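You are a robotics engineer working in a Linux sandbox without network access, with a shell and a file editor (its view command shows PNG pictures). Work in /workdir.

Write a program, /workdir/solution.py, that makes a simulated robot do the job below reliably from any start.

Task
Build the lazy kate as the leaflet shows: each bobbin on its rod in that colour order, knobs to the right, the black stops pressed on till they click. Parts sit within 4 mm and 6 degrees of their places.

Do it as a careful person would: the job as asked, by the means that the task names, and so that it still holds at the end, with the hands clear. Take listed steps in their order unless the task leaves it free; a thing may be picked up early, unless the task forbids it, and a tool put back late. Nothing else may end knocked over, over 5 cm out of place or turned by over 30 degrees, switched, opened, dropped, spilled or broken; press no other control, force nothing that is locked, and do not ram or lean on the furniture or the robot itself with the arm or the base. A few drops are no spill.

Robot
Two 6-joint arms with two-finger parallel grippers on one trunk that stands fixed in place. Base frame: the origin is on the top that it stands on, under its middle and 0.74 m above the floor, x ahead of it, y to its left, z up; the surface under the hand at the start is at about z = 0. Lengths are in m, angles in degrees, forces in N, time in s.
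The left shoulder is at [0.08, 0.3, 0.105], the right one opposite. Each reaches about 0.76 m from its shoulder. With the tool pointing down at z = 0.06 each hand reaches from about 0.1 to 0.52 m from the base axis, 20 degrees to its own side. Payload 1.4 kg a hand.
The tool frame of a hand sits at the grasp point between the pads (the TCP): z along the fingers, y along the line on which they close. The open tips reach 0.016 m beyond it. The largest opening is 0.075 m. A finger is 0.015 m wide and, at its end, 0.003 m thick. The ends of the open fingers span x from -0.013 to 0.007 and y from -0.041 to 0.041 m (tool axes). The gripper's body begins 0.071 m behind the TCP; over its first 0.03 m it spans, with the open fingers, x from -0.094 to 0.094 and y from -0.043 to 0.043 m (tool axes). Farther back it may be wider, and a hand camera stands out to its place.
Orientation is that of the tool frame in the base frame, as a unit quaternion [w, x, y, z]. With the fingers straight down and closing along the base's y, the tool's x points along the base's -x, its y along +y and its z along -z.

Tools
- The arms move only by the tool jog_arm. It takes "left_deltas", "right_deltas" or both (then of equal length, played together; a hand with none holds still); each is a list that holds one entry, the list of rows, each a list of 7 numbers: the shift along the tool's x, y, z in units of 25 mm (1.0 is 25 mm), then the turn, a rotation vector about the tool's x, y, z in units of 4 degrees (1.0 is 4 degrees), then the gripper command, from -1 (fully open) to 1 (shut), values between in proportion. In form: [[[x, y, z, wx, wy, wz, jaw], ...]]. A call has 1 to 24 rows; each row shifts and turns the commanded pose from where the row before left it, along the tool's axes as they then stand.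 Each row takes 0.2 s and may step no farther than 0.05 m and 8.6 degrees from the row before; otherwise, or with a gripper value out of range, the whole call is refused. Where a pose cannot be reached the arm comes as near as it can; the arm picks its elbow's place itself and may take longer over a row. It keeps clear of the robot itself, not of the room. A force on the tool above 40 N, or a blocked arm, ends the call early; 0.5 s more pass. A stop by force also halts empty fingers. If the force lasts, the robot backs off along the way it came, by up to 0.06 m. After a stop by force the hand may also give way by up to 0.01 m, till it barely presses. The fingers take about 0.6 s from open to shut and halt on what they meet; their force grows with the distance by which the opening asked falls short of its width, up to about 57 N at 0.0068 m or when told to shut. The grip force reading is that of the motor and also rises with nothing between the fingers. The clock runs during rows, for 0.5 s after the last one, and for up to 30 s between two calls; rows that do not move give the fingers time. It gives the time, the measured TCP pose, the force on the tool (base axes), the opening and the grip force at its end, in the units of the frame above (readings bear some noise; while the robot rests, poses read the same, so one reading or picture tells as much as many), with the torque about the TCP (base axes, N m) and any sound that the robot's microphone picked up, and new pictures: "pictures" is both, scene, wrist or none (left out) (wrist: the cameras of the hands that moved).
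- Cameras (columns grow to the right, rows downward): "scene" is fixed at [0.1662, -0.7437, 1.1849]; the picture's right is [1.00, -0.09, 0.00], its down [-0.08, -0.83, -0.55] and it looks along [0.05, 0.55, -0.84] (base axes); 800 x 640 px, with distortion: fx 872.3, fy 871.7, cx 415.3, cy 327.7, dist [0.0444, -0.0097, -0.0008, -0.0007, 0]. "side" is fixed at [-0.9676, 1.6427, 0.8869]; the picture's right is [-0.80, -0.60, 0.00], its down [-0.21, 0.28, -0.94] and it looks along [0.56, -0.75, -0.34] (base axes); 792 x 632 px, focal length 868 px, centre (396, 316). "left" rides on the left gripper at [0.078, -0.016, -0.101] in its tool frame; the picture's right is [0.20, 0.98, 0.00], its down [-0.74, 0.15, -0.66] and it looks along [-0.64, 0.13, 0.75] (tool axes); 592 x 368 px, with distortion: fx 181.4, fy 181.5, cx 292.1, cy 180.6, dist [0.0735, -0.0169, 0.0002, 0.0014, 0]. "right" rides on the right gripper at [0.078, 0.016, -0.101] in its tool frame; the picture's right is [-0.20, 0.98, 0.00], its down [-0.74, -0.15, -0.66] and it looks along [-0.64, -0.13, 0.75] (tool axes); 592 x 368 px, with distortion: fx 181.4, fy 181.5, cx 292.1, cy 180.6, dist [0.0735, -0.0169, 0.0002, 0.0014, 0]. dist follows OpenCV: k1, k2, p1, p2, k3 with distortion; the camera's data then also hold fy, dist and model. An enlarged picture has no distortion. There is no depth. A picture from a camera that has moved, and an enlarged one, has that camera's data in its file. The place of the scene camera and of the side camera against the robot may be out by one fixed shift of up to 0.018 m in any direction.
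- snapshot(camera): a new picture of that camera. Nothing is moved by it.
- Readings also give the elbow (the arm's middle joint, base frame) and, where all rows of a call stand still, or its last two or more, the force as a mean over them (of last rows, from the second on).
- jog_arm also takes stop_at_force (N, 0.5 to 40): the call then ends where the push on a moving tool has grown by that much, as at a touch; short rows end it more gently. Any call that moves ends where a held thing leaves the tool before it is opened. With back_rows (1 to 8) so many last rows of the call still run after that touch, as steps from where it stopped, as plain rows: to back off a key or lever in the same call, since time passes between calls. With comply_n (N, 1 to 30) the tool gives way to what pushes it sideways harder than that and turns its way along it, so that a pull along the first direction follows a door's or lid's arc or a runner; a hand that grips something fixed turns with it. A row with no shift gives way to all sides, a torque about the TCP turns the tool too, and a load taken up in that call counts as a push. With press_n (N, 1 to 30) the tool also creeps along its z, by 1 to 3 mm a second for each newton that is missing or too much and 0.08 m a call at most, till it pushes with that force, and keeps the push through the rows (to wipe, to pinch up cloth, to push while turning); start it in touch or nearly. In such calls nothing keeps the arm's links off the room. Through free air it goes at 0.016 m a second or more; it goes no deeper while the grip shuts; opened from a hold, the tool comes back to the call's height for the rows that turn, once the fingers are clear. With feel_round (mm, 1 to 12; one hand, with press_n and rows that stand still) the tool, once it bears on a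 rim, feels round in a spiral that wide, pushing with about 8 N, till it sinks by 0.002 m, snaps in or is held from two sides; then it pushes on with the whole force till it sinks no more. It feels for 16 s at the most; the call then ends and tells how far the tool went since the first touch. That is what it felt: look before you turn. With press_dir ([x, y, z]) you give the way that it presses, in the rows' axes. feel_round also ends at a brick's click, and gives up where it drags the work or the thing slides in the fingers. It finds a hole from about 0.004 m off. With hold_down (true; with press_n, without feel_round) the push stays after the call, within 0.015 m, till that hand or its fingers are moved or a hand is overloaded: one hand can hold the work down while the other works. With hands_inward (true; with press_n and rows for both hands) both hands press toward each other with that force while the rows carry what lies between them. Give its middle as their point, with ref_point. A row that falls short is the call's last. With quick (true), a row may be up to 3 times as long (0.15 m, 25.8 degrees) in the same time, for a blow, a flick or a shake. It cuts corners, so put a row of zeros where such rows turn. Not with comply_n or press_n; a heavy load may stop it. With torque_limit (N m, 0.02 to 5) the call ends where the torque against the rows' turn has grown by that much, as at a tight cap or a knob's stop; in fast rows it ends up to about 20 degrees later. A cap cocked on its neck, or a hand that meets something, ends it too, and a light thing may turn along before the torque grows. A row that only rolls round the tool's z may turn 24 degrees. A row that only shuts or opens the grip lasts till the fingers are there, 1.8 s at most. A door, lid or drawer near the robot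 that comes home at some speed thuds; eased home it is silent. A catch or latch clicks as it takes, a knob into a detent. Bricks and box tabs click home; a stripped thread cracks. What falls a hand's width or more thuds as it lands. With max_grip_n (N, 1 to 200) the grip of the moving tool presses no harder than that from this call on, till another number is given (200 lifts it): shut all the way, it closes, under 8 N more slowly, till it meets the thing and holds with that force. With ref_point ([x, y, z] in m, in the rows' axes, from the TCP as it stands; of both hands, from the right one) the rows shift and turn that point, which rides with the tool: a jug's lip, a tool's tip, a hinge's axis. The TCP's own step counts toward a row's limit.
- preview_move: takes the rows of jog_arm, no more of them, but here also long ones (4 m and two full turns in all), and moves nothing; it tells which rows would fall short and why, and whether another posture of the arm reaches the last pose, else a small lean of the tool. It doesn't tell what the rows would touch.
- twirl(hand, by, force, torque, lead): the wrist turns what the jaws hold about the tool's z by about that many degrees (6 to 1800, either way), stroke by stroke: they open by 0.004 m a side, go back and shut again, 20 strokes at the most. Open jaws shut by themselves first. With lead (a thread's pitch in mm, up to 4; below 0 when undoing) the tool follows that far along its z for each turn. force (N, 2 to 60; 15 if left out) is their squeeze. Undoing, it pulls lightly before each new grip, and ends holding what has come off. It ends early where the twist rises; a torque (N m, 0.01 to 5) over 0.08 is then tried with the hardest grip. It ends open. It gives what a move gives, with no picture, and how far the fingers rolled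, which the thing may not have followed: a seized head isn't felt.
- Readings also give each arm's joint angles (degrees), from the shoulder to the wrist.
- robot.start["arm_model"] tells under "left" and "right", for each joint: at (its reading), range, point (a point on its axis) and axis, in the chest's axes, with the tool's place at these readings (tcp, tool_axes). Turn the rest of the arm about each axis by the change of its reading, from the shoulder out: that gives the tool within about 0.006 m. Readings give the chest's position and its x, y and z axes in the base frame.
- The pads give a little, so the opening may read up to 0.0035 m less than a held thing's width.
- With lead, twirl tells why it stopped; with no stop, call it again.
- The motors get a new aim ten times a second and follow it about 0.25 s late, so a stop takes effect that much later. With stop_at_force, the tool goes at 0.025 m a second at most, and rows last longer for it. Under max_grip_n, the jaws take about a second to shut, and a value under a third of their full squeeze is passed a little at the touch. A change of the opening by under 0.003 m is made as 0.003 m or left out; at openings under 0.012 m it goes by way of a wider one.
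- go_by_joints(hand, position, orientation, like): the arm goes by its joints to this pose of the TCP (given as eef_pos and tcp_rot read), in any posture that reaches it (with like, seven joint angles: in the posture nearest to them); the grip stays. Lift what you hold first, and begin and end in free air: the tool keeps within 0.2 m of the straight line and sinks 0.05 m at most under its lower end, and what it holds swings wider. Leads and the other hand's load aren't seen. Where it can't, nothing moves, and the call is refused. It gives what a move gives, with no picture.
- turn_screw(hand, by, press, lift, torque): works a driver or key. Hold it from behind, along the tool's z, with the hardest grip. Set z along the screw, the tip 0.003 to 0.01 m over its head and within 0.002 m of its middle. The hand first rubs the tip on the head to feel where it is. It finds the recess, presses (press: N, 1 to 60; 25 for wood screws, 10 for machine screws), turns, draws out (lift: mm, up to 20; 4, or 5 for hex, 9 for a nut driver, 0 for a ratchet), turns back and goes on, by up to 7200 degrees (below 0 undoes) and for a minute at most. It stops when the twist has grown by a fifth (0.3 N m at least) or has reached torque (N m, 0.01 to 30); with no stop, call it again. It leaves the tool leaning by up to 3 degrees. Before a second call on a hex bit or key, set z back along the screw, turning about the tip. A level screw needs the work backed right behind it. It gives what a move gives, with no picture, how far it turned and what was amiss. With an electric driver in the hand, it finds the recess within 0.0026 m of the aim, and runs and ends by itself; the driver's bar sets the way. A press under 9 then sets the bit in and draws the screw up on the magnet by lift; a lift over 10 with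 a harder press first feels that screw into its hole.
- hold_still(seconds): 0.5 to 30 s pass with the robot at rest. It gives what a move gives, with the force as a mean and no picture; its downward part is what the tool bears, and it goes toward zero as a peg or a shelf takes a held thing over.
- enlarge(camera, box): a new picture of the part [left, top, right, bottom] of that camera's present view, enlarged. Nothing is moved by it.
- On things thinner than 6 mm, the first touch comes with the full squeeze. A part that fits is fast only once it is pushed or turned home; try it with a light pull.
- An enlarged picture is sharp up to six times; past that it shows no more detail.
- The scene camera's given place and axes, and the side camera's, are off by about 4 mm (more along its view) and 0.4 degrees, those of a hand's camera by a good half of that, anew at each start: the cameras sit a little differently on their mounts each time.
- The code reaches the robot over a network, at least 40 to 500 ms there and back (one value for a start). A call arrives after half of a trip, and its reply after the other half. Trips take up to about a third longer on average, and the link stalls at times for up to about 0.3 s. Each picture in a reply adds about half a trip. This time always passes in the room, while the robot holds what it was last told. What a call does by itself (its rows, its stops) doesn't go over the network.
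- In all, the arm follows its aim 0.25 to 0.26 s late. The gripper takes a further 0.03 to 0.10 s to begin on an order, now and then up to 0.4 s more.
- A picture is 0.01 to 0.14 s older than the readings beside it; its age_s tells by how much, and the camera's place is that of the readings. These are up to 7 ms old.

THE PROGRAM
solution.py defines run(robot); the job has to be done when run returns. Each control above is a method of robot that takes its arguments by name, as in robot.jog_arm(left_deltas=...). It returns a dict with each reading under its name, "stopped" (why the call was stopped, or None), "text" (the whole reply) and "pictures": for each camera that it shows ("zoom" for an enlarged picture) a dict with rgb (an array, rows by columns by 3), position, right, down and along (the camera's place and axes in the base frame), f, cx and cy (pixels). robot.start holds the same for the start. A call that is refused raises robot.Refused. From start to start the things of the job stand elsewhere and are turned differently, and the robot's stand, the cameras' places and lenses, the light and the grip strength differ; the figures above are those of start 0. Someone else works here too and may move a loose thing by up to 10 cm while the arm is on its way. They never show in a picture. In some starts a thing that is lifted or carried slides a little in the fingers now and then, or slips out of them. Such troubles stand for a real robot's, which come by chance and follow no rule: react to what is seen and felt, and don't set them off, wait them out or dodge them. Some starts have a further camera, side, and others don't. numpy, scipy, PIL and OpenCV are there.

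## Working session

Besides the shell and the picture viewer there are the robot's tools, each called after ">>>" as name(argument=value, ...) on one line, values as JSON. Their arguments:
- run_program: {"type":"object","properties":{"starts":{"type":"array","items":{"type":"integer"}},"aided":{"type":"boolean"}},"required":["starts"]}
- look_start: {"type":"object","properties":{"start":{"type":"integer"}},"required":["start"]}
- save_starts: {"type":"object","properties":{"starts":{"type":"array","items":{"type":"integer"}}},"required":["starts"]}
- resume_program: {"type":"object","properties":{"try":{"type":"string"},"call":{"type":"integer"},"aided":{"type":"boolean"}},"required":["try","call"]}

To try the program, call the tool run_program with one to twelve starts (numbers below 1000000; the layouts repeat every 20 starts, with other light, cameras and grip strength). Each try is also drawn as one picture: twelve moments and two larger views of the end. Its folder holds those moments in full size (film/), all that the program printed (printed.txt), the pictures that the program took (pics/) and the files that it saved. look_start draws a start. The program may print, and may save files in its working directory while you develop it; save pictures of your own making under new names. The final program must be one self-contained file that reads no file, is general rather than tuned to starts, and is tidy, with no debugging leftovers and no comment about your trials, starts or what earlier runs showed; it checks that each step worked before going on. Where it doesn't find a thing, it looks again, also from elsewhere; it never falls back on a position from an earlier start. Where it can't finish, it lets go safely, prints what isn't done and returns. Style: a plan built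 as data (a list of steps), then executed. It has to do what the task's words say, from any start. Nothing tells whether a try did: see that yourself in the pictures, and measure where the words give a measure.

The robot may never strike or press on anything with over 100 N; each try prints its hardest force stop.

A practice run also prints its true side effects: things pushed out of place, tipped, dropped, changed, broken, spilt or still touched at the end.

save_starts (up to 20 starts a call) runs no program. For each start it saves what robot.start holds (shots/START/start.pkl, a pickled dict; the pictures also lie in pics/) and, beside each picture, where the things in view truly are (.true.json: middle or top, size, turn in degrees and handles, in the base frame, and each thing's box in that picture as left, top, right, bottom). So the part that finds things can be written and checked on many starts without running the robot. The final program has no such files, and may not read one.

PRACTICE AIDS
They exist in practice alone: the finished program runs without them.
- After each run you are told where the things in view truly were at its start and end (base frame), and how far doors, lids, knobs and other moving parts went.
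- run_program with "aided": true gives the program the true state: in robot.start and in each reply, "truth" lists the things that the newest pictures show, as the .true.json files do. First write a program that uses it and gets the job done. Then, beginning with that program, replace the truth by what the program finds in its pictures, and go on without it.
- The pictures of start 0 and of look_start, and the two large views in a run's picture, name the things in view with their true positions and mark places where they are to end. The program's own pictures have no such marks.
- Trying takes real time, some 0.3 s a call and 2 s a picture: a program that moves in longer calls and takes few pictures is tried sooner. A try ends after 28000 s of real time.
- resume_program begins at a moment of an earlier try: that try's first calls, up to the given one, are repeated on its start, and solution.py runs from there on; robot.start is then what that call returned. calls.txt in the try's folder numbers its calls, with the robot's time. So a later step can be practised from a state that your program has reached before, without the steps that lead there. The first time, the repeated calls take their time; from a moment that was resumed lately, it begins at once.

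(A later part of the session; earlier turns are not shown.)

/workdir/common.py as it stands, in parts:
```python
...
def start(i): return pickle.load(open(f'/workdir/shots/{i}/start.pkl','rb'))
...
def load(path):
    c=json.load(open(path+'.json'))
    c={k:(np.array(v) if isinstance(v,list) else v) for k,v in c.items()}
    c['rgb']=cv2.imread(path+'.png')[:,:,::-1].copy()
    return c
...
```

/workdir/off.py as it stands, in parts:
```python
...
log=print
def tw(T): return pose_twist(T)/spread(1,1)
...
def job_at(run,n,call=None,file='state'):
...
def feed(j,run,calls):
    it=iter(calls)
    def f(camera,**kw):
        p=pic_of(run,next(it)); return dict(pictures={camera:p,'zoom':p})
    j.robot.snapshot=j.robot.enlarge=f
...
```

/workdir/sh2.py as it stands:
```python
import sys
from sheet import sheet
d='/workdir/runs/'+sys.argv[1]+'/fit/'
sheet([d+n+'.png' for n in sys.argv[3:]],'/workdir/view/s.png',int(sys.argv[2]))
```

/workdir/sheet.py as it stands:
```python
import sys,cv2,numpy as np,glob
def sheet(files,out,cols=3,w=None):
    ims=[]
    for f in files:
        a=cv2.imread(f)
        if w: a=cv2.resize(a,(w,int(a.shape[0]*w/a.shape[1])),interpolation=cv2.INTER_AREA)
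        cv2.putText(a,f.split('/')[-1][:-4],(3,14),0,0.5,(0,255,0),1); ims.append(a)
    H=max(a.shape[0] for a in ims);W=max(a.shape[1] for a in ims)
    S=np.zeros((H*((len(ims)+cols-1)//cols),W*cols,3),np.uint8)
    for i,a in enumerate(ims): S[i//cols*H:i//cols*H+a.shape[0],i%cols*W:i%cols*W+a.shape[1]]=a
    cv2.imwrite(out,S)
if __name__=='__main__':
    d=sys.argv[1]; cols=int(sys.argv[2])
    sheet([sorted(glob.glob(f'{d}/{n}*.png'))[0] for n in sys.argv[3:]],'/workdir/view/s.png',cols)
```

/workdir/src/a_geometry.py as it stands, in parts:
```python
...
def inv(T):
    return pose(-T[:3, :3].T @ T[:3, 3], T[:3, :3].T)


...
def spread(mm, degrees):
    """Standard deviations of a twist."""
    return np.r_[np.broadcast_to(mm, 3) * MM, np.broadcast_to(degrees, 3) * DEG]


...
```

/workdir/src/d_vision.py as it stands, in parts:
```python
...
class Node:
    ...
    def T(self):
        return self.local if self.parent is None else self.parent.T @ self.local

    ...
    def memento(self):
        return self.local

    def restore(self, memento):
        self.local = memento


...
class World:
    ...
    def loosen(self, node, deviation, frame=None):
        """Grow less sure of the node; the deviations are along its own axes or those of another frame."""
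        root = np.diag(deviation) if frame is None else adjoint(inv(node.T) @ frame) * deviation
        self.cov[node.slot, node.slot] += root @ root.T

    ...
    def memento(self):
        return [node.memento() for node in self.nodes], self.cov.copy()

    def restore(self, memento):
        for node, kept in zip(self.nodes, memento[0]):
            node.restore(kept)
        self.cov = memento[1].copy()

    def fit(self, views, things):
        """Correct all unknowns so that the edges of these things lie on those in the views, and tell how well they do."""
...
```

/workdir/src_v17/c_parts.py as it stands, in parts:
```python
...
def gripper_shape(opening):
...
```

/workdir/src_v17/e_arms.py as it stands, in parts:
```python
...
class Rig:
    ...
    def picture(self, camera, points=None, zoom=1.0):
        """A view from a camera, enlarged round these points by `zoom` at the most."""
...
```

```bash
cd /workdir && cat hook.py; sed -n 120,200p runs/019_start115/log.txt | grep -v ^TRUTH | cut -c1-220
```

```text
# ================================================================ development only
import pickle as _pk, time as _time, os as _os, sys as _sys, types as _types, glob as _glob
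np.set_printoptions(precision=1, suppress=True, linewidth=220)
_S = dict(n=0, t=0, t0=_time.time(), fit=0)
def log(*a): _flush(None); print(*a, file=open("log.txt", "a"))
def tw(T): return pose_twist(T) / spread(1, 1)
_TRUTH = {}
def _watch(r):
    """Aided runs: keep the truth, and note loose things that are seen at a new place."""
    j = _S.get("job")
    if r.get("truth"): _TRUTH[_S["n"]] = r["truth"]
    for t in r.get("truth") or []:
        c = np.array(t.get("centre", t.get("top", (0, 0, 0))), float)
        if j is None or not any(w in t["name"] for w in ("bobbin", "side board", "stop", "post", "kate base")): continue
        mine = [p for p in j.parts.values() if p.name.split()[-1] == t["name"].split()[-1]]
        d = min(np.linalg.norm(p.corners().mean(0) - c) for p in mine); seen = _S.setdefault("seen", [])
        if d > 0.02 and not any(n == t["name"] and np.linalg.norm(c - o) < 0.01 for n, o in seen):
            seen.append((t["name"], c)); log("TRUTH", _S["n"], round(d / MM), t["name"], c / MM, t.get("turn"))
class _Proxy:
    def __init__(s, r): s._r = r; s.start = r.start; s.Refused = r.Refused
    def __getattr__(s, k):
        f = getattr(s._r, k)
        def g(**kw):
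            _S["n"] += 1
            r = f(**kw)
            if k in ("snapshot", "enlarge"): _watch(r)
            return r
        return g
_call = Rig.call
_REC = []
def _flush(self):
    if "pending" not in _S: return
    n, kw, r, rows = _S.pop("pending")
    o = f"#{n} t={r['time']} " + " ".join(f"{k}={v}" for k, v in kw.items() if "deltas" not in k) + (f" STOP[{r['stopped'][:150]}]" if r["stopped"] else "")
    for h, T, reading, joints, force, opening in rows:
        d = np.r_[(reading[:3, 3] - h.command[:3, 3]) / MM, rotvec(reading[:3, :3] @ h.command[:3, :3].T) / DEG]
        o += f" | {h.name[0]}{len(kw.get(h.name + '_deltas', [[]])[0])} at {T[:3, 3] / MM} off {d} F {force} w {opening:.1f}"
        _REC.append(dict(n=n, side=h.name, command=h.command, reading=reading, joints=joints, force=force, torque=r[h.name + "_torque"]))
    skip = ("time", "left_", "right_", "chest", "stopped", "left joints", "right joints")
    print(o, *["<" + l[:420] + ">" for l in r["text"].split("\n") if l and not l.startswith(skip)], file=open("log.txt", "a"))
def _logged(self, tool, **kw):
    _flush(self)
    r = _call(self, tool, **kw); _S["t"] = r["time"]; _S["job"] = self
    _S["pending"] = (_S["n"], kw, r, [(h, h.T, h.reading, h.joints, h.force, h.opening) for h in self.hands if h.name + "_deltas" in kw or kw.get("hand") == h.name])
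    return r
Rig.call = _logged
_fit = World.fit
def _drawn(self, views, things):
    t = _time.process_time(); sup = _fit(self, views, things); _S["fit"] += 1; t = _time.process_time() - t
    _os.makedirs("fit", exist_ok=True)
    for k, (m, _, _) in enumerate(self.sights if sup.counts else []):
        im = m.view.rgb.copy(); uv, _ = m.linearise(self); off, odds = m.candidates(uv, 3); ok = ((np.abs(off) < 1) & (odds > 0)).any(1)
        for p, o in zip(np.round(uv).astype(int), ok):
            if 0 <= p[0] < im.shape[1] and 0 <= p[1] < im.shape[0]: im[p[1], p[0]] = (0, 255, 0) if o else (255, 0, 255)
        cv2.imwrite(f"fit/{_S['n']:03d}_{k}{m.view.camera.name}{'' if len(things) > 1 else '_r'}.png", im[:, :, ::-1])
    log(f"#{_S['n']} fit {t:.1f}s surprise {self.surprise:.1f} " + " ".join(f"{''.join(w[:3] for w in n.name.split())}:" + ",".join(f"{a}/{b}" for a, b in c if b) for n, c in sup.counts.items() if sum(b for _, b in c) > 15 and (sup.share(n) < 0.7 or n.parent is not None and n.parent.name != 'tray' or n.name == 'base')))
    return sup
World.fit = _drawn
_look = Handler.look
def _kept(self, *shots, **kw):
    _os.makedirs("looks", exist_ok=True); _pk.dump(dict(_state(self, ""), cameras=[s[0].name for s in shots]), open(f"looks/look_{_S['n'] + len(shots):03d}.pkl", "wb"))
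    _look(self, *shots, **kw)
Handler.look = _kept
def _state(job, tag):
    return dict(clicked={k: p.clicked for k, p in job.parts.items()}, n=_S["n"], t=_S["t"], cov=job.world.cov, placing={k: (p.placing, p.grasp, p.lay) for k, p in job.parts.items()}, nodes=[(n.name, n.memento(), None if n.parent is None else job.world.nodes.index(n.parent)) for n in job.world.nodes],
                 hands=[(h.command, h.asked_opening, None if h.held is None else job.world.nodes.index(h.held), h.mount) for h in job.hands], tag=tag,
                 extra={k: v for k, v in vars(job).items() if k in ("clicked", "hands_ready")})
def checkpoint(job, tag=""):
    _flush(None); _pk.dump(_REC, open("rec.pkl", "wb")); _pk.dump(_TRUTH, open("truth.pkl", "wb"))
    _pk.dump(_state(job, tag), open(f"state_{_S['n']:03d}.pkl", "wb")); log(f"=== checkpoint {_S['n']} {tag} t={_S['t']} real={_time.time() - _S['t0']:.0f}")
def revive(robot):
    """A Job as it was at the call from which this try resumes."""
    run, n = open("/workdir/resume.txt").read().split()
    state = _pk.load(open(f"/workdir/runs/{run}/state_{int(n):03d}.pkl", "rb"))
    now = robot.start; robot.start = _pk.load(open(f"/workdir/runs/{run}/start.pkl", "rb")); _pk.dump(robot.start, open("start.pkl", "wb"))
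    job = Job(robot); N = job.world.nodes
    for h in job.hands: h.read(now if "left_eef_pos" in now else robot.hold_still(seconds=0.5)); h.links.shape = link_shape(h.chain(h.joints)[2])
    for node, (name, m, p) in zip(N, state["nodes"]): node.parent = None if p is None else N[p]; node.restore(m)
    for h, (c, o, held, mount) in zip(job.hands, state["hands"]): h.command, h.asked_opening, h.held, h.mount = c, o, None if held is None else N[held], mount
    for k, p in state.get("placing", {}).items(): job.parts[k].placing, job.parts[k].grasp, job.parts[k].lay = p
    for k, c in state.get("clicked", {}).items(): job.parts[k].clicked = c
    job.world.cov = state["cov"]; vars(job).update(state["extra"]); _S["n"] = state["n"]
    return job, state["tag"]
def begin(robot):
    robot = _Proxy(robot)
    if robot.start.get("time", 1) > 0.5 or "arm_model" not in robot.start: return revive(robot)
    _pk.dump({k: v for k, v in robot.start.items()}, open("start.pkl", "wb"))
    return Job(robot), None
#72 fit 0.4s surprise 5.0 lefboa:47/130,46/211
#72 fit 0.3s surprise 2.0 lefboa:96/109,83/169
#72 fit 0.3s surprise 2.9 lefboa:30/88,19/153
#72 fit 0.3s surprise 0.4 lefboa:93/107,80/168
check left board [-0.2  0.5 -0.1 -0.1  0.2  0.1] [(96, 107), (81, 171)]
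#73 t=150.8  | l2 at [315.7 108.9  64.8] off [ 0.9  0.8  1.4 -0.3  0.   0.4] F [-1.9 -0.3 -0.8] w 23.7
#74 t=152.5  | l5 at [317.5 110.5 104.5] off [ 2.   2.3 -1.8 -0.1 -0.   0.5] F [-0.9 -0.5 -2.2] w 23.7
#76 fit 0.5s surprise 1.9 tra:276/286,210/310 bas:143/147,192/197 rigboa:79/84,148/189 lefboa:123/135,95/203 teabob:154/158,43/68
#76 fit 0.4s surprise 0.5 lefboa:123/134,68/206
check left board [-0.1  0.5 -0.1  0.3  0.1  0.1] [(123, 135), (95, 203)]
=== checkpoint 76 2 stand the left board in its slot t=152.5 real=510
#77 t=158.9  | r20 at [ 235.9 -332.8   69.3] off [-1.2 -3.   0.6 -0.2  0.5  0. ] F [1.9 1.3 1.2] w 36.0
#79 fit 0.9s surprise 8.4 bas:20/25 midrod:39/44,86/131 nearod:49/57,13/24
approach far rod [(45, 54), (145, 168)]
#80 t=162.0  | r5 at [ 235.  -331.6   42.1] off [ 0.1 -0.8  2.  -0.3  0.2  0.2] F [-0.3 -0.8  1.5] w 36.0
#81 t=162.8  | r1 at [ 234.9 -330.9   41.3] off [-0.5 -0.8  3.2 -0.4  0.1  0.2] F [-0.7 -2.1 11.4] w 35.9
#82 t=163.7  | r1 at [ 234.9 -330.8   41.2] off [-1.  -0.9  4.3 -0.4  0.2  0.2] F [-0.3 -2.8 14.6] w 35.9
#83 t=164.5  | r1 at [ 235.  -331.1   40.5] off [-1.4 -1.3  4.8 -0.3  0.4  0.2] F [-2.4 -2.1 17.2] w 35.8
#84 t=165.4  | r1 at [ 234.8 -330.7   40.1] off [-2.  -1.2  5.1 -0.4  0.7  0.1] F [-2.1 -3.9 18.4] w 35.8
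#85 t=166.6  | r2 at [ 232.1 -330.3   39. ] off [-4.7 -0.5  4.  -0.6  1.3 -1.3] F [-1.9 -1.6 14.3] w 20.7
#86 t=168.3  | r5 at [ 231.7 -331.1   65.6] off [ 0.4 -0.7  0.6  0.1 -0.   0.2] F [ 0.3  1.2 -2.4] w 20.5
#87 fit 0.5s surprise 3.9 bas:27/39 farrod:12/110
#87 fit 0.1s surprise 3.4 farrod:20/101
#87 fit 0.1s surprise 2.5 farrod:26/125
#87 fit 0.1s surprise 3.3 farrod:23/110
#87 fit 0.1s surprise 4.0 farrod:23/98
#87 fit 0.1s surprise 1.6 farrod:19/104
#87 fit 0.1s surprise 1.7 farrod:13/100
#87 fit 0.1s surprise 1.6 farrod:17/90
#87 fit 0.1s surprise 2.4 farrod:19/107
#87 fit 0.1s surprise 2.1 farrod:33/145
SETBACK start the far rod the far rod isn't seen where the fingers should have it
#88 t=172.3  | r7 at [ 231.9 -332.    42.3] off [-1.2 -1.5  1.7 -0.3  0.2  0.4] F [0.2 0.8 0.9] w 20.5
#89 t=173.2  | r1 at [ 231.7 -330.8   40.4] off [-2.8 -1.3  1.5 -0.3  0.6  0.5] F [-0.6 -0.5  1.7] w 20.5
#90 t=174.1  | r1 at [ 232.1 -329.4   40.4] off [-3.5 -0.   1.7 -0.4  0.9  0.2] F [ 0.7 -1.   0.7] w 20.5
#91 t=174.9  | r1 at [ 231.8 -329.6   39.5] off [-4.7  0.4  1.1 -0.2  1.5 -0. ] F [-1.7  1.3  2.6] w 20.5
#92 t=175.8  | r1 at [ 231.7 -329.8   39.7] off [-5.7  0.7  1.  -0.4  1.6 -0.2] F [ 1.5 -1.3  2.2] w 20.5
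#93 t=177.0  | r2 at [ 234.6 -330.6   39.3] off [-2.8 -0.2  0.6 -0.4  0.8  0. ] F [ 0.2  1.6 -0.3] w 34.4
#94 t=178.5  | r4 at [ 231.7 -329.4   69.1] off [ 0.3  0.5 -0.7 -0.  -0.3  0.4] F [ 0.4  0.  -1.9] w 34.5
#95 t=180.1  | r4 at [ 235.3 -330.3   68.6] off [-0.1 -0.7 -0.6 -0.4  0.2 -0.2] F [ 0.2  1.  -0.8] w 34.5
#97 fit 0.8s surprise 4.4 tra:179/256,307/347 bas:22/26,2/6 midrod:45/49,86/124 nearod:55/61,14/22
approach far rod [(47, 51), (147, 158)]
#98 t=183.1  | r5 at [ 232.5 -328.    42.5] off [ 0.4 -0.6  1.6 -0.4 -0.1  0.2] F [ 0.8 -1.1  1.7] w 34.5
#99 t=183.9  | r1 at [ 232.  -327.7   40.2] off [-0.4 -0.7  1.2 -0.5  0.2  0.4] F [ 1.6 -1.9  0.4] w 34.5
#100 t=185.8  | r2 at [ 231.3 -327.3   40.2] off [-1.1 -0.3  1.2 -0.2  0.3  0. ] F [ 0.9 -0.8  0.9] w 20.2
#101 t=187.3  | r4 at [ 230.3 -328.    66.6] off [-0.3 -0.7  0.3 -0.2 -0.1 -0.3] F [-0.1  0.7 -2.1] w 20.2
#102 fit 0.5s surprise 2.3 bas:25/41 farrod:19/120
#102 fit 0.2s surprise 3.3 farrod:23/94
#102 fit 0.2s surprise 0.6 farrod:23/133
#102 fit 0.2s surprise 3.4 farrod:28/112
#102 fit 0.2s surprise 4.1 farrod:21/94
#102 fit 0.2s surprise 3.4 farrod:22/93
#102 fit 0.2s surprise 3.4 farrod:17/83
#102 fit 0.2s surprise 1.7 farrod:14/97
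#102 fit 0.1s surprise 2.3 farrod:18/107
#102 fit 0.2s surprise 2.1 farrod:17/137
SETBACK start the far rod the far rod isn't seen where the fingers should have it
#103 t=191.7  | r7 at [ 231.3 -328.2   43.2] off [-0.5 -0.5  1.  -0.4  0.4  0.3] F [ 2.5 -2.3  0.5] w 20.2
#104 t=192.5  | r1 at [ 231.6 -328.1   42.5] off [-0.7 -0.7  1.2 -0.5  0.6  0.3] F [0.6 0.  1. ] w 20.2
#105 t=193.6  | r2 at [ 231.9 -327.6   42.2] off [-0.4 -0.2  1.  -0.4  0.5  0.2] F [ 1.2 -1.8  0.2] w 34.2
#106 t=195.1  | r4 at [ 230.7 -327.9   71.7] off [-0.6  0.2 -0.8 -0.  -0.2 -0.1] F [ 1.3  0.2 -1.8] w 34.2
#107 t=196.4  | r3 at [ 232.8 -325.9   71.1] off [-0.   1.5  1.4  0.3  0.3  0.1] F [-0.3 -0.4  0.9] w 34.2
#109 fit 1.0s surprise 2.4 tra:177/261,300/355 bas:21/24,6/10 nearod:51/60,17/25
approach far rod [(49, 54), (145, 163)]
#110 t=199.5  | r5 at [ 232.5 -326.1   43.1] off [-0.2  1.7  2.1  0.2  0.1 -0.2] F [ 0.3 -1.1  1.2] w 34.2
#111 t=200.3  | r1 at [ 233.  -327.3   40.9] off [-0.1  1.7  2.3  0.1  0.3 -0.1] F [ 0.3 -0.5  1.5] w 34.2
#112 t=201.6  | r2 at [ 231.  -328.1   40.3] off [-2.1  1.   1.7  0.   0.6 -1.1] F [ 3.1 -1.2  0.2] w 20.7
#113 t=203.1  | r4 at [ 230.4 -327.5   65.8] off [-0.3  0.5 -0.6 -0.  -0.1  0.1] F [-0.2  0.3 -2.7] w 20.5
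#114 fit 0.6s surprise 3.3 bas:27/42 farrod:15/112
#114 fit 0.2s surprise 2.3 farrod:28/98
#114 fit 0.2s surprise 5.1 farrod:41/100
REFIT far rod [(15, 112)] [(41, 100)] [-0.3 19.5 -8.3 15.6 -0.3 -0.1]
#114 fit 0.2s surprise 4.6 farrod:32/101
#114 fit 0.2s surprise 4.3 farrod:32/96
#114 fit 0.2s surprise 2.2 farrod:23/93
#114 fit 0.2s surprise 2.3 farrod:11/85
#114 fit 0.2s surprise 1.8 farrod:14/87
#114 fit 0.2s surprise 3.8 farrod:26/88
#114 fit 0.2s surprise 3.4 farrod:33/105
#115 t=208.0  | l7 at [384.2  47.5 123.3] off [ 1.1  2.2  0.5 -0.4  0.5  0.5] F [-3.3  2.9 -1.5] w 5.3
#116 t=211.6  | r13 at [ 388.6 -180.    83.7] off [-1.6  2.6 -2.3  0.2  0.3  0.4] F [-3.5 -2.3 -0.9] w 20.5
```

```bash
cd /workdir && ls runs/019_start115/fit | sed -n 1,200p | tr '\n' ' '; python3 sh2.py 019_start115 2 079_0right 079_1right 087_0right 102_0right 114_0right 114_0right_r; sed -n 200,230p runs/019_start115/log.txt | grep -v ^TRUTH | cut -c1-220
```

```text
000_0scene.png 002_0left.png 002_1right.png 006_0right.png 006_1left.png 007_0right.png 011_0left.png 011_1right.png 012_0left.png 015_0left.png 015_1left.png 020_0left.png 025_0left.png 025_0left_r.png 025_1right.png 025_1right_r.png 028_0left.png 028_0left_r.png 028_1right.png 028_1right_r.png 035_0left.png 035_0left_r.png 035_1right.png 035_1right_r.png 041_0left.png 041_0left_r.png 041_1right.png 041_1right_r.png 045_0left.png 045_0left_r.png 045_1right.png 045_1right_r.png 048_0left.png 048_1left.png 053_0left.png 057_0left.png 057_1right.png 060_0left.png 060_0left_r.png 060_1right.png 060_1right_r.png 066_0left.png 066_0left_r.png 066_1right.png 066_1right_r.png 072_0left.png 072_0left_r.png 072_1right.png 072_1right_r.png 076_0left.png 076_0left_r.png 076_1right.png 076_1right_r.png 079_0right.png 079_1right.png 087_0right.png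 087_0right_r.png 097_0right.png 097_1right.png 102_0right.png 102_0right_r.png 109_0right.png 109_1right.png 114_0right.png 114_0right_r.png 118_0left.png 118_0left_r.png 118_1right.png 118_1right_r.png 121_0left.png 121_0left_r.png 121_1right.png 121_1right_r.png 127_0left.png 127_0left_r.png 127_1right.png 127_1right_r.png 131_0left.png 131_0left_r.png 131_1right.png 131_1right_r.png 143_0right.png 143_1right.png 146_0right.png 146_1right.png 153_0right.png 156_0left.png 156_0left_r.png 156_1right.png 156_1right_r.png 159_0left.png 159_1right.png 166_0left.png 166_0left_r.png 166_1right.png 166_1right_r.png 169_0left.png 169_1left.png 174_0left.png 178_0left.png 178_0left_r.png 178_0right_r.png 178_1right.png 178_1scene_r.png 178_2scene.png 183_0left.png 183_0left_r.png 183_0right_r.png 183_1right.png 183_1scene_r.png 183_2scene.png 189_0left.png 189_0left_r.png 189_0right_r.png 189_1right.png 189_1right_r.png 189_1scene_r.png 189_2scene.png 189_2scene_r.png 195_0left.png 195_0left_r.png 195_0right_r.png 195_1right.png 195_1right_r.png 195_2scene.png 195_2scene_r.png 201_0left.png 201_0right_r.png 201_1right.png 206_0left.png 206_0right_r.png 206_1right.png 209_0left.png 209_0left_r.png 209_1right.png 209_1right_r.png 215_0right.png 215_1right.png 222_0right.png 222_0right_r.png 232_0right.png 232_0right_r.png 232_1right.png 232_1right_r.png 235_0right.png 235_0right_r.png 235_1right.png 235_1right_r.png 240_0right.png 240_0right_r.png 247_0right.png 247_1right.png 250_0right.png 250_1right.png 254_0right.png 254_0right_r.png 258_0left.png 258_0left_r.png 258_1right.png 258_1right_r.png 261_0left.png 261_0left_r.png 261_1right.png 261_1right_r.png 271_0right.png 271_1right.png 274_0right.png 274_1right.png 278_0right.png 278_0right_r.png 285_0right.png 285_1right.png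 288_0right.png 288_0right_r.png 288_1right.png 288_1right_r.png 293_0right.png 293_0right_r.png 296_0left.png 296_0left_r.png 296_1right.png 296_1right_r.png 299_0left.png 299_0left_r.png 299_1right.png 299_1right_r.png 305_0left.png 305_0left_r.png 305_1right.png 305_1right_r.png 309_0left.png 309_0left_r.png 309_1right.png 309_1right_r.png #116 t=211.6  | r13 at [ 388.6 -180.    83.7] off [-1.6  2.6 -2.3  0.2  0.3  0.4] F [-3.5 -2.3 -0.9] w 20.5
#118 fit 1.1s surprise 4.3 bas:53/53,59/79 rigboa:68/78,24/32 lefboa:42/61,6/7 farrod:30/87,16/35
#118 fit 0.1s surprise 3.0 farrod:46/88,16/33
REFIT far rod [(30, 87), (16, 35)] [(46, 88), (16, 33)] [-0.5 -5.4  6.5 -8.4  0.5  0.4]
#118 fit 0.2s surprise 2.7 farrod:45/88,14/37
#118 fit 0.1s surprise 1.8 farrod:36/87,13/37
#118 fit 0.1s surprise 2.6 farrod:55/86,13/34
#118 fit 0.1s surprise 1.6 farrod:53/84,15/33
#118 fit 0.1s surprise 3.3 farrod:57/88,14/34
#118 fit 0.1s surprise 1.2 farrod:14/72,13/28
#118 fit 0.1s surprise 2.4 farrod:47/85,17/32
#118 fit 0.1s surprise 4.4 farrod:44/88,15/32
#119 t=216.4  | r6 at [ 389.9 -168.7   77.6] off [-1.3 -0.8 -1.1 -0.5  0.5  0. ] F [ 3.2  1.3 -0.4] w 20.4
#121 fit 0.9s surprise 3.7 tra:50/50,14/21 bas:76/76,156/213 rigboa:109/113,85/135 lefboa:11/12,15/24 farrod:70/155,24/81
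#121 fit 0.3s surprise 1.4 farrod:89/154,25/82
#121 fit 0.4s surprise 4.1 farrod:52/162,29/80
#121 fit 0.4s surprise 2.6 farrod:51/162,29/76
#121 fit 0.3s surprise 2.3 farrod:95/155,22/78
#121 fit 0.3s surprise 1.5 farrod:91/153,21/81
#121 fit 0.3s surprise 3.2 farrod:89/155,22/83
#121 fit 0.2s surprise 5.4 farrod:97/151,20/78
#121 fit 0.3s surprise 2.7 farrod:92/153,24/83
#121 fit 0.3s surprise 4.6 farrod:95/153,27/80
#122 t=221.6  | r1 at [ 390.5 -167.1   77.6] off [-1.5  0.1 -1.5 -0.5  0.6 -0. ] F [2.2 0.5 1.4] w 20.4
#123 t=222.5  | r1 at [ 391.8 -168.2   77.6] off [-1.  -0.7 -1.6 -0.5  0.6 -0.3] F [ 0.2  0.7 -0.3] w 20.4
#124 t=223.4  | r1 at [ 392.2 -167.3   78.2] off [-0.6 -0.2 -1.2 -0.4  0.4 -0.3] F [-2.8 -0.8 -1.8] w 20.4
#125 t=224.3  | r1 at [ 392.6 -167.1   78.7] off [ 0.   0.  -0.6 -0.4  0.2 -0.3] F [ 0.6  1.  -0.6] w 20.4
line up far rod [7.5 2.1] [1.4 0.2] [(70, 155), (24, 81)]
#127 fit 0.4s surprise 3.0 tra:47/47,15/24 bas:76/76,160/217 rigboa:111/115,86/134 lefboa:11/12,16/27 farrod:78/156,26/87
#127 fit 0.2s surprise 1.6 farrod:91/157,23/84
#127 fit 0.4s surprise 1.8 farrod:30/163,15/96
```

View /workdir/view/s.png

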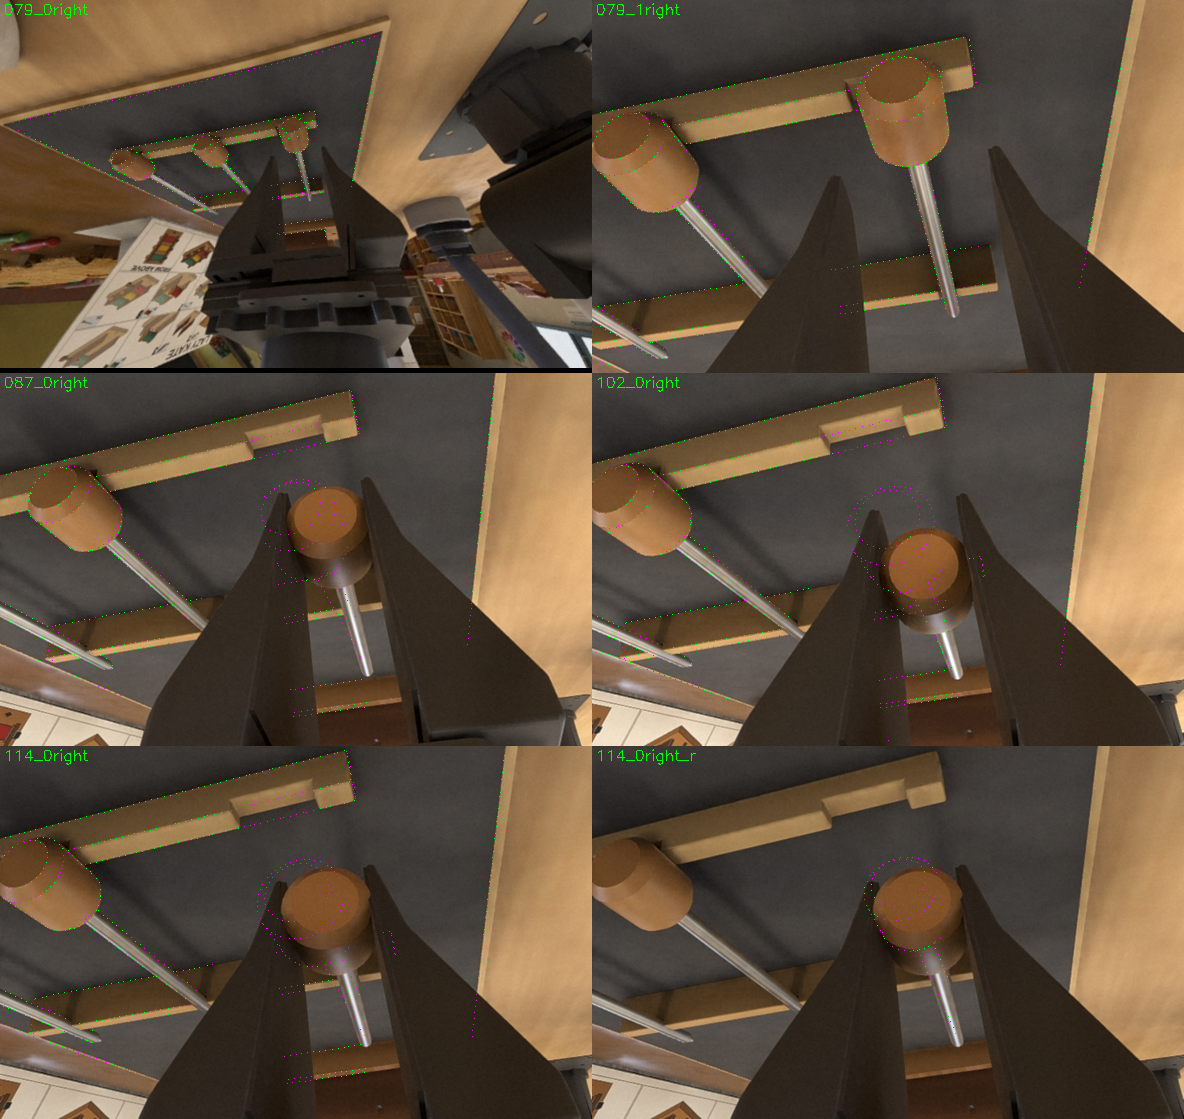

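```bash
cd /workdir && python3 sh2.py 019_start115 2 002_1right 006_0right 007_0right 012_0left; sed -n 1,22p runs/019_start115/log.txt | cut -c1-220; grep -h "^#7 fit\|^#12 fit\|^#8 fit\|^#13 fit" runs/017_*/log.txt runs/019_*/log.txt | cut -c1-200
```

```text
WHICH 115
#0 fit 1.5s surprise 1.9 bas:167/218
kit scene [[(333, 367)], [(167, 218)], [(44, 58)], [(53, 59)], [(46, 57)]]
#2 fit 2.2s surprise 3.4 bas:102/102,14/14 lefboa:62/93
#3 t=12.4  | l8 at [314.4 321.3 134.3] off [0.4 1.  1.1 0.4 0.3 0.4] F [ 3.1 -0.4  0.7] w 75.0
#4 t=17.5  | r19 at [311.9  40.5  91.7] off [-1.6  0.2 -1.4 -0.4  0.6  0.1] F [3.9 4.6 1. ] w 29.5
#6 fit 1.5s surprise 2.8 bas:167/203,146/148
#7 fit 0.2s surprise 2.2 bas:204/244 rig:1/83
#8 t=24.1  | r14 at [ 311.2 -202.1  134.4] off [ 0.2  0.2  0.9 -0.5  0.5 -0.5] F [1.8 0.8 1.3] w 29.5
#9 t=28.0  | l14 at [310.5  77.3  94.2] off [-1.6 -0.3  1.4 -0.1  0.1 -0.1] F [ 2.5 -1.5  0.8] w 30.2
#11 fit 1.0s surprise 3.0 bas:187/207,122/155
#12 fit 0.2s surprise 2.1 bas:237/258
=== checkpoint 12 0 find the kit t=28.0 real=89
#13 t=34.5  | l17 at [305.9 394.1  99.6] off [-0.6  2.1  0.9  0.   0.4  0.4] F [2.6 0.9 0.4] w 26.2
#15 fit 1.3s surprise 3.8 bas:46/48
approach right board [(96, 111), (157, 179)]
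#16 t=38.4  | l7 at [305.8 393.2  57.4] off [-1.   1.6  0.4  0.2  0.2  0.2] F [0.2 0.5 1.5] w 26.2
#17 t=39.3  | l1 at [305.7 392.   56.2] off [-1.6  1.3  0.   0.2  0.2  0.1] F [2.  0.6 0.6] w 26.2
#18 t=40.5  | l2 at [305.5 392.2  55.8] off [-1.8  1.5 -0.3  0.2  0.2  0.2] F [1.9 1.4 1.3] w 11.7
#19 t=42.0  | l4 at [305.3 392.5  81.1] off [-0.2  0.3 -0.7 -0.   0.2  0.1] F [-0.4  0.  -1.8] w 11.7
#20 fit 0.6s surprise 1.8 rigboa:136/149
#21 t=46.1  | r11 at [ 333.1 -199.4  114.1] off [ 0.2 -0.4  1.3 -0.2  0.3 -0.5] F [2.1 1.1 0.9] w 5.0
#7 fit 0.2s surprise 2.8 bas:251/268
#12 fit 0.2s surprise 2.8 bas:226/236
#7 fit 0.2s surprise 3.3 bas:225/245
#12 fit 0.3s surprise 3.2 bas:230/248
#7 fit 0.2s surprise 2.4 bas:245/246
#12 fit 0.2s surprise 2.5 bas:233/242
#7 fit 0.2s surprise 3.3 bas:241/253 rig:34/82
#12 fit 0.2s surprise 2.1 bas:232/254 yelbob:12/18
#7 fit 0.2s surprise 3.6 bas:248/266
#12 fit 0.2s surprise 2.4 bas:214/227
#7 fit 0.2s surprise 2.7 bas:210/241
#12 fit 0.2s surprise 2.0 bas:208/237
#7 fit 0.1s surprise 2.9 bas:245/261
#12 fit 0.2s surprise 2.3 bas:221/240
#7 fit 0.2s surprise 3.9 bas:246/246
#12 fit 0.2s surprise 5.8 bas:247/259
#7 fit 0.2s surprise 2.1 bas:230/255
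#12 fit 0.2s surprise 2.3 bas:228/247
#7 fit 0.2s surprise 2.4 bas:219/239
#12 fit 0.2s surprise 3.2 bas:225/242
#7 fit 0.1s surprise 3.2 bas:219/242
#12 fit 0.3s surprise 2.9 bas:214/238
#7 fit 0.2s surprise 3.2 bas:227/240
#12 fit 0.2s surprise 2.3 bas:238/255
#7 fit 0.2s surprise 2.2 bas:204/244 rig:1/83
#12 fit 0.2s surprise 2.1 bas:237/258
#7 fit 0.1s surprise 2.5 bas:226/244
#12 fit 0.2s surprise 3.8 bas:227/257
#7 fit 0.2s surprise 2.0 bas:224/244
#12 fit 0.3s surprise 3.5 bas:259/261 lef:54/80
#7 fit 0.2s surprise 2.9 bas:226/240
#12 fit 0.3s surprise 2.3 bas:215/240
#7 fit 0.2s surprise 3.3 bas:255/258
#12 fit 0.4s surprise 2.8 bas:246/246
#7 fit 0.2s surprise 3.3 bas:219/244
#12 fit 0.2s surprise 3.0 bas:230/261
#7 fit 0.2s surprise 2.6 bas:243/250
#12 fit 0.2s surprise 2.4 bas:220/235
#7 fit 0.2s surprise 2.6 bas:229/231
#12 fit 0.3s surprise 3.3 bas:237/259
#7 fit 0.1s surprise 3.4 bas:231/231
#12 fit 0.2s surprise 1.8 bas:236/245
#7 fit 0.2s surprise 2.4 bas:226/240
#12 fit 0.2s surprise 3.9 bas:244/261
#7 fit 0.2s surprise 3.7 bas:254/256 rig:53/81
#12 fit 0.2s surprise 3.5 bas:240/250
#7 fit 0.2s surprise 3.5 bas:254/265
#12 fit 0.2s surprise 2.5 bas:219/227
```

View /workdir/view/s.png

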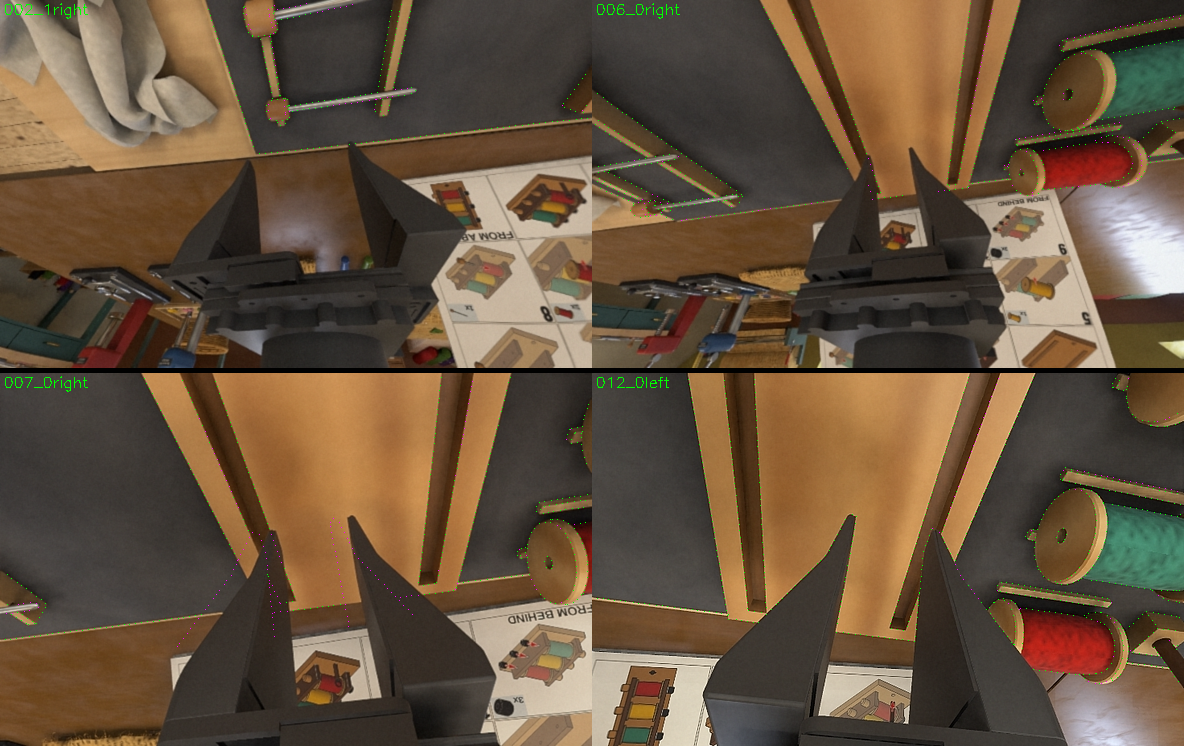

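```bash
cd /workdir && cat > t12.py <<'EOF'
from off import *
for run in sorted(glob.glob('runs/019_*')+glob.glob('runs/017_*')):
    run=run[5:]; out=[]
    for n,k in ((7,1),(12,0)):
        if not os.path.exists(f'runs/{run}/looks/look_{n:03d}.pkl'): continue
        j=job_at(run,n,file='looks/look'); h=j.hands[k]
        w=[l for l in open(f'runs/{run}/log.txt') if l.startswith(f'#{n-3} ')][0]; h.opening=float(w.split(' w ')[1].split()[0]); h.shape=gripper_shape(h.opening)
        feed(j,run,[n]); v=j.picture(h.camera,h.T[:3,3],1.8)
        m=j.world.memento(); a=j.world.fit([v],j.things+[h]); A=tw(inv(h.mount)@h.camera.local); j.world.restore(m)
        j.world.loosen(h.camera,spread(2,0))
        b=j.world.fit([v],[h]); B=tw(inv(h.mount)@h.camera.local)
        print(run,h.name,a.counts[h],A,b.counts[h],B)
EOF
export OMP_NUM_THREADS=1 OPENBLAS_NUM_THREADS=1; python3 t12.py; python3 - <<'EOF'
import pickle,numpy as np
s=pickle.load(open('/workdir/runs/019_start115/start.pkl','rb'))
for k,v in s['arm_model']['left'].items(): print(k,np.round(v,3).tolist())
EOF
```

```text
017_start0 right [(67, 83)] [ 2.2  0.6  0.  -0.   0.2  0.1] [(68, 83)] [ 2.2  0.6 -0.1 -0.   0.2  0.1]
017_start0 left [(75, 83)] [ 0.  -0.9 -1.1 -0.1 -0.1 -0.1] [(72, 83)] [-0.1 -0.9 -0.9 -0.1 -0.1 -0.1]
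017_start1 right [(71, 86)] [-2.3 -0.5  3.3 -0.   0.1  0.1] [(71, 86)] [-2.2 -0.5  3.7  0.   0.1  0.1]
017_start1 left [(75, 83)] [-0.4 -1.7 -1.3 -0.2 -0.1 -0. ] [(76, 83)] [-0.3 -1.7 -1.5 -0.2 -0.2 -0. ]
017_start10 right [(71, 80)] [-1.8 -1.4 -4.   0.   0.2  0.1] [(69, 80)] [-1.8 -1.3 -4.4  0.   0.2  0.1]
017_start10 left [(76, 85)] [ 0.8 -1.4  1.1 -0.1  0.  -0. ] [(77, 85)] [ 0.9 -1.5  1.2 -0.1 -0.   0. ]
017_start13 right [(35, 82)] [-0.   1.8 -1.  -0.4  0.1  0. ] [(74, 84)] [-1.  -3.1 -0.1 -0.2  0.1 -0. ]
017_start13 left [(73, 82)] [-0.8 -1.7 -1.9  0.  -0.3 -0.1] [(74, 82)] [-0.8 -1.6 -2.   0.  -0.3 -0.1]
017_start14 right [(76, 84)] [-1.1 -4.3  2.2  0.   0.2  0.1] [(79, 86)] [-1.2 -4.4  2.4 -0.   0.2  0.1]
017_start14 left [(78, 83)] [-0.4 -2.  -0.8 -0.2 -0.2 -0.1] [(77, 83)] [-0.4 -2.  -0.3 -0.2 -0.2 -0.1]
017_start2 right [(81, 84)] [-0.6 -2.4  0.6  0.   0.3  0.2] [(82, 84)] [-0.5 -2.4  0.8  0.   0.2  0.2]
017_start2 left [(82, 84)] [ 1.8 -1.2  0.9 -0.1 -0.1 -0. ] [(82, 84)] [ 1.9 -1.2  1.1 -0.1 -0.1  0. ]
017_start3 right [(77, 84)] [ 0.7 -1.2  2.  -0.1  0.1  0. ] [(77, 85)] [ 0.7 -1.2  2.2 -0.   0.1  0.1]
017_start3 left [(77, 82)] [ 0.8 -1.4 -1.8 -0.2 -0.   0.1] [(76, 82)] [ 0.9 -1.4 -1.9 -0.2 -0.   0.1]
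017_start5 right [(79, 83)] [-1.2 -5.  -2.4  0.1  0.1  0.3] [(80, 83)] [-1.4 -5.1 -2.6  0.   0.1  0.2]
017_start5 left [(76, 84)] [-2.3 -1.   0.9  0.1 -0.3  0.1] [(76, 85)] [-2.6 -1.2  1.2 -0.  -0.2 -0.1]
017_start6 right [(69, 84)] [ 1.2 -2.8  0.8  0.   0.1 -0.1] [(71, 84)] [ 1.2 -2.9  1.   0.   0.1 -0.1]
017_start6 left [(67, 74)] [-4.  -2.1 -0.4 -0.  -0.4 -0.2] [(66, 74)] [-4.1 -2.2 -0.  -0.  -0.4 -0.2]
017_start7 right [(81, 82)] [-3.2 -2.1 -2.  -0.   0.   0.1] [(82, 82)] [-3.3 -2.1 -2.2 -0.1  0.1  0. ]
017_start7 left [(76, 80)] [ 1.1 -1.9 -5.1 -0.   0.1  0.1] [(78, 80)] [ 1.2 -1.8 -5.5 -0.1  0.1  0.1]
017_start8 right [(73, 84)] [ 0.1 -3.4  0.6  0.1  0.1  0. ] [(78, 84)] [ 0.1 -3.5  0.8  0.   0.1  0.1]
017_start8 left [(78, 85)] [-1.4 -1.2  1.9 -0.1 -0.2 -0. ] [(79, 85)] [-1.4 -1.2  2.2 -0.1 -0.2 -0.1]
017_start9 right [(79, 80)] [-1.2 -3.4 -4.9 -0.1  0.1  0.2] [(79, 80)] [-1.2 -3.4 -5.3 -0.1  0.2  0.1]
017_start9 left [(76, 82)] [ 1.4  0.  -1.4  0.1 -0.1 -0. ] [(76, 82)] [ 1.4  0.  -1.6  0.1 -0.1 -0. ]
019_start115 right [(2, 83)] [ 1.4 -1.8 -0.2 -0.1  0.1  0. ] [(77, 81)] [-5.7 -0.5 -1.8 -0.   0.1  0.1]
019_start115 left [(77, 86)] [-0.4 -1.5  2.6 -0.1 -0.2 -0.1] [(78, 86)] [-0.4 -1.6  2.9 -0.1 -0.2 -0.1]
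019_start119 right [(78, 80)] [ 0.6 -2.1 -4.4 -0.1  0.1 -0. ] [(78, 80)] [ 0.6 -2.  -4.6 -0.1  0.1 -0. ]
019_start119 left [(74, 82)] [ 0.4 -1.  -1.4 -0.1 -0.1 -0.2] [(72, 82)] [ 0.6 -0.9 -2.  -0.1 -0.2 -0.2]
019_start121 right [(68, 81)] [-0.8 -3.6 -2.8 -0.   0.1 -0.2] [(67, 81)] [-0.9 -3.6 -3.  -0.   0.1 -0.2]
019_start121 left [(54, 80)] [-1.6 -2.1 -4.2 -0.1 -0.1 -0.1] [(77, 81)] [-0.5 -2.5 -4.8 -0.  -0.4 -0.3]
019_start122 right [(80, 82)] [-0.8 -1.8 -1.5 -0.1  0.1  0.1] [(80, 82)] [-0.9 -1.8 -1.7 -0.1  0.1  0. ]
019_start122 left [(75, 82)] [ 1.2 -2.  -1.8 -0.2 -0.2 -0.2] [(75, 82)] [ 1.3 -2.  -1.9 -0.1 -0.2 -0.2]
019_start123 right [(72, 81)] [ 0.7 -4.2 -2.8  0.   0.1 -0.1] [(71, 81)] [ 0.6 -4.3 -3.2 -0.   0.1 -0.1]
019_start123 left [(79, 80)] [-0.7 -1.2 -4.8 -0.3 -0.2 -0.2] [(79, 80)] [-0.7 -1.  -5.3 -0.3 -0.3 -0.2]
019_start125 right [(80, 80)] [-1.8 -1.8 -4.3 -0.2 -0.2  0. ] [(80, 80)] [-1.9 -1.6 -4.7 -0.2 -0.1 -0.1]
019_start125 left [(76, 84)] [ 0.7 -3.9 -0.   0.  -0.2 -0.2] [(77, 84)] [ 0.7 -4.   0.1 -0.  -0.2 -0.2]
019_start126 right [(71, 85)] [-1.7 -0.8  2.8  0.   0.1  0. ] [(71, 85)] [-1.7 -0.9  2.9 -0.   0.1  0. ]
019_start126 left [(77, 85)] [-0.5 -0.8  2.  -0.3 -0.2 -0. ] [(79, 85)] [-0.5 -0.9  2.3 -0.3 -0.2  0. ]
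019_start129 right [(84, 85)] [-1.1 -1.9  2.8 -0.1  0.1  0.1] [(86, 86)] [-1.2 -2.   3.2 -0.1  0.1  0.1]
019_start129 left [(81, 82)] [ 1.1 -1.8 -3.3 -0.  -0.1 -0.2] [(80, 81)] [ 1.1 -1.7 -3.6 -0.  -0.2 -0.1]
019_start130 right [(77, 86)] [ 1.  -0.7  3.3  0.   0.3 -0.1] [(78, 86)] [ 1.1 -0.7  3.6  0.   0.3 -0.1]
019_start130 left [(80, 84)] [-1.5 -1.7  0.7 -0.2 -0.1  0.1] [(81, 84)] [-1.5 -1.8  0.9 -0.2 -0.1  0.1]
019_start131 right [(70, 82)] [-1.9 -2.1 -1.4 -0.2  0.1  0.1] [(71, 82)] [-1.9 -2.1 -1.5 -0.2  0.1  0. ]
019_start131 left [(61, 80)] [-0.9 -4.1 -5.4 -0.  -0.1 -0. ] [(79, 80)] [-0.8 -4.1 -5.9 -0.1 -0.2 -0.1]
019_start133 right [(54, 80)] [ 1.5 -1.1 -2.3 -0.3 -0.  -0.1] [(68, 82)] [ 0.6 -1.5 -2.5 -0.1  0.2  0.1]
019_start133 left [(72, 79)] [-1.1 -0.3 -6.7 -0.1 -0.2 -0.1] [(74, 78)] [-1.1 -0.1 -7.3 -0.1 -0.2 -0.1]
019_start134 right [(76, 86)] [-0.8 -3.2  4.2  0.   0.1  0. ] [(74, 88)] [-0.9 -3.5  4.6 -0.1  0.1  0. ]
019_start134 left [(77, 80)] [ 1.3  0.5 -4.9 -0.4  0.   0. ] [(77, 80)] [ 1.3  0.6 -5.1 -0.4  0.1 -0. ]
at [0.18, 24.82, 0.0, 72.32, 82.66, 89.72, 0.51]
range [[-148.0, 173.0], [-88.0, 118.0], [0.0, 0.0], [2.0, 175.0], [-88.0, 88.0], [2.0, 178.0], [-118.0, 118.0]]
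point [[0.06, 0.3, -0.041], [0.08, 0.3, 0.0], [0.08, 0.3, 0.0], [0.191, 0.3, 0.24], [0.441, 0.299, 0.269], [0.481, 0.299, 0.195], [0.442, 0.299, 0.159]]
axis [[0.0, 0.0, -1.0], [0.003, 1.0, 0.0], [0.0, 0.0, 0.0], [0.003, 1.0, 0.0], [0.003, 1.0, 0.0], [1.0, -0.003, 0.003], [-0.003, 0.005, 1.0]]Traceback (most recent call last):
  File "<stdin>", line 3, in <module>
    return _wrapfunc(a, 'round', decimals=decimals, out=out)
    return _wrapit(obj, method, *args, **kwds)
    result = getattr(arr, method)(*args, **kwds)
numpy._core._exceptions._UFuncOutputCastingError: Cannot cast ufunc 'multiply' output from dtype('float64') to dtype('bool') with casting rule 'same_kind'
```

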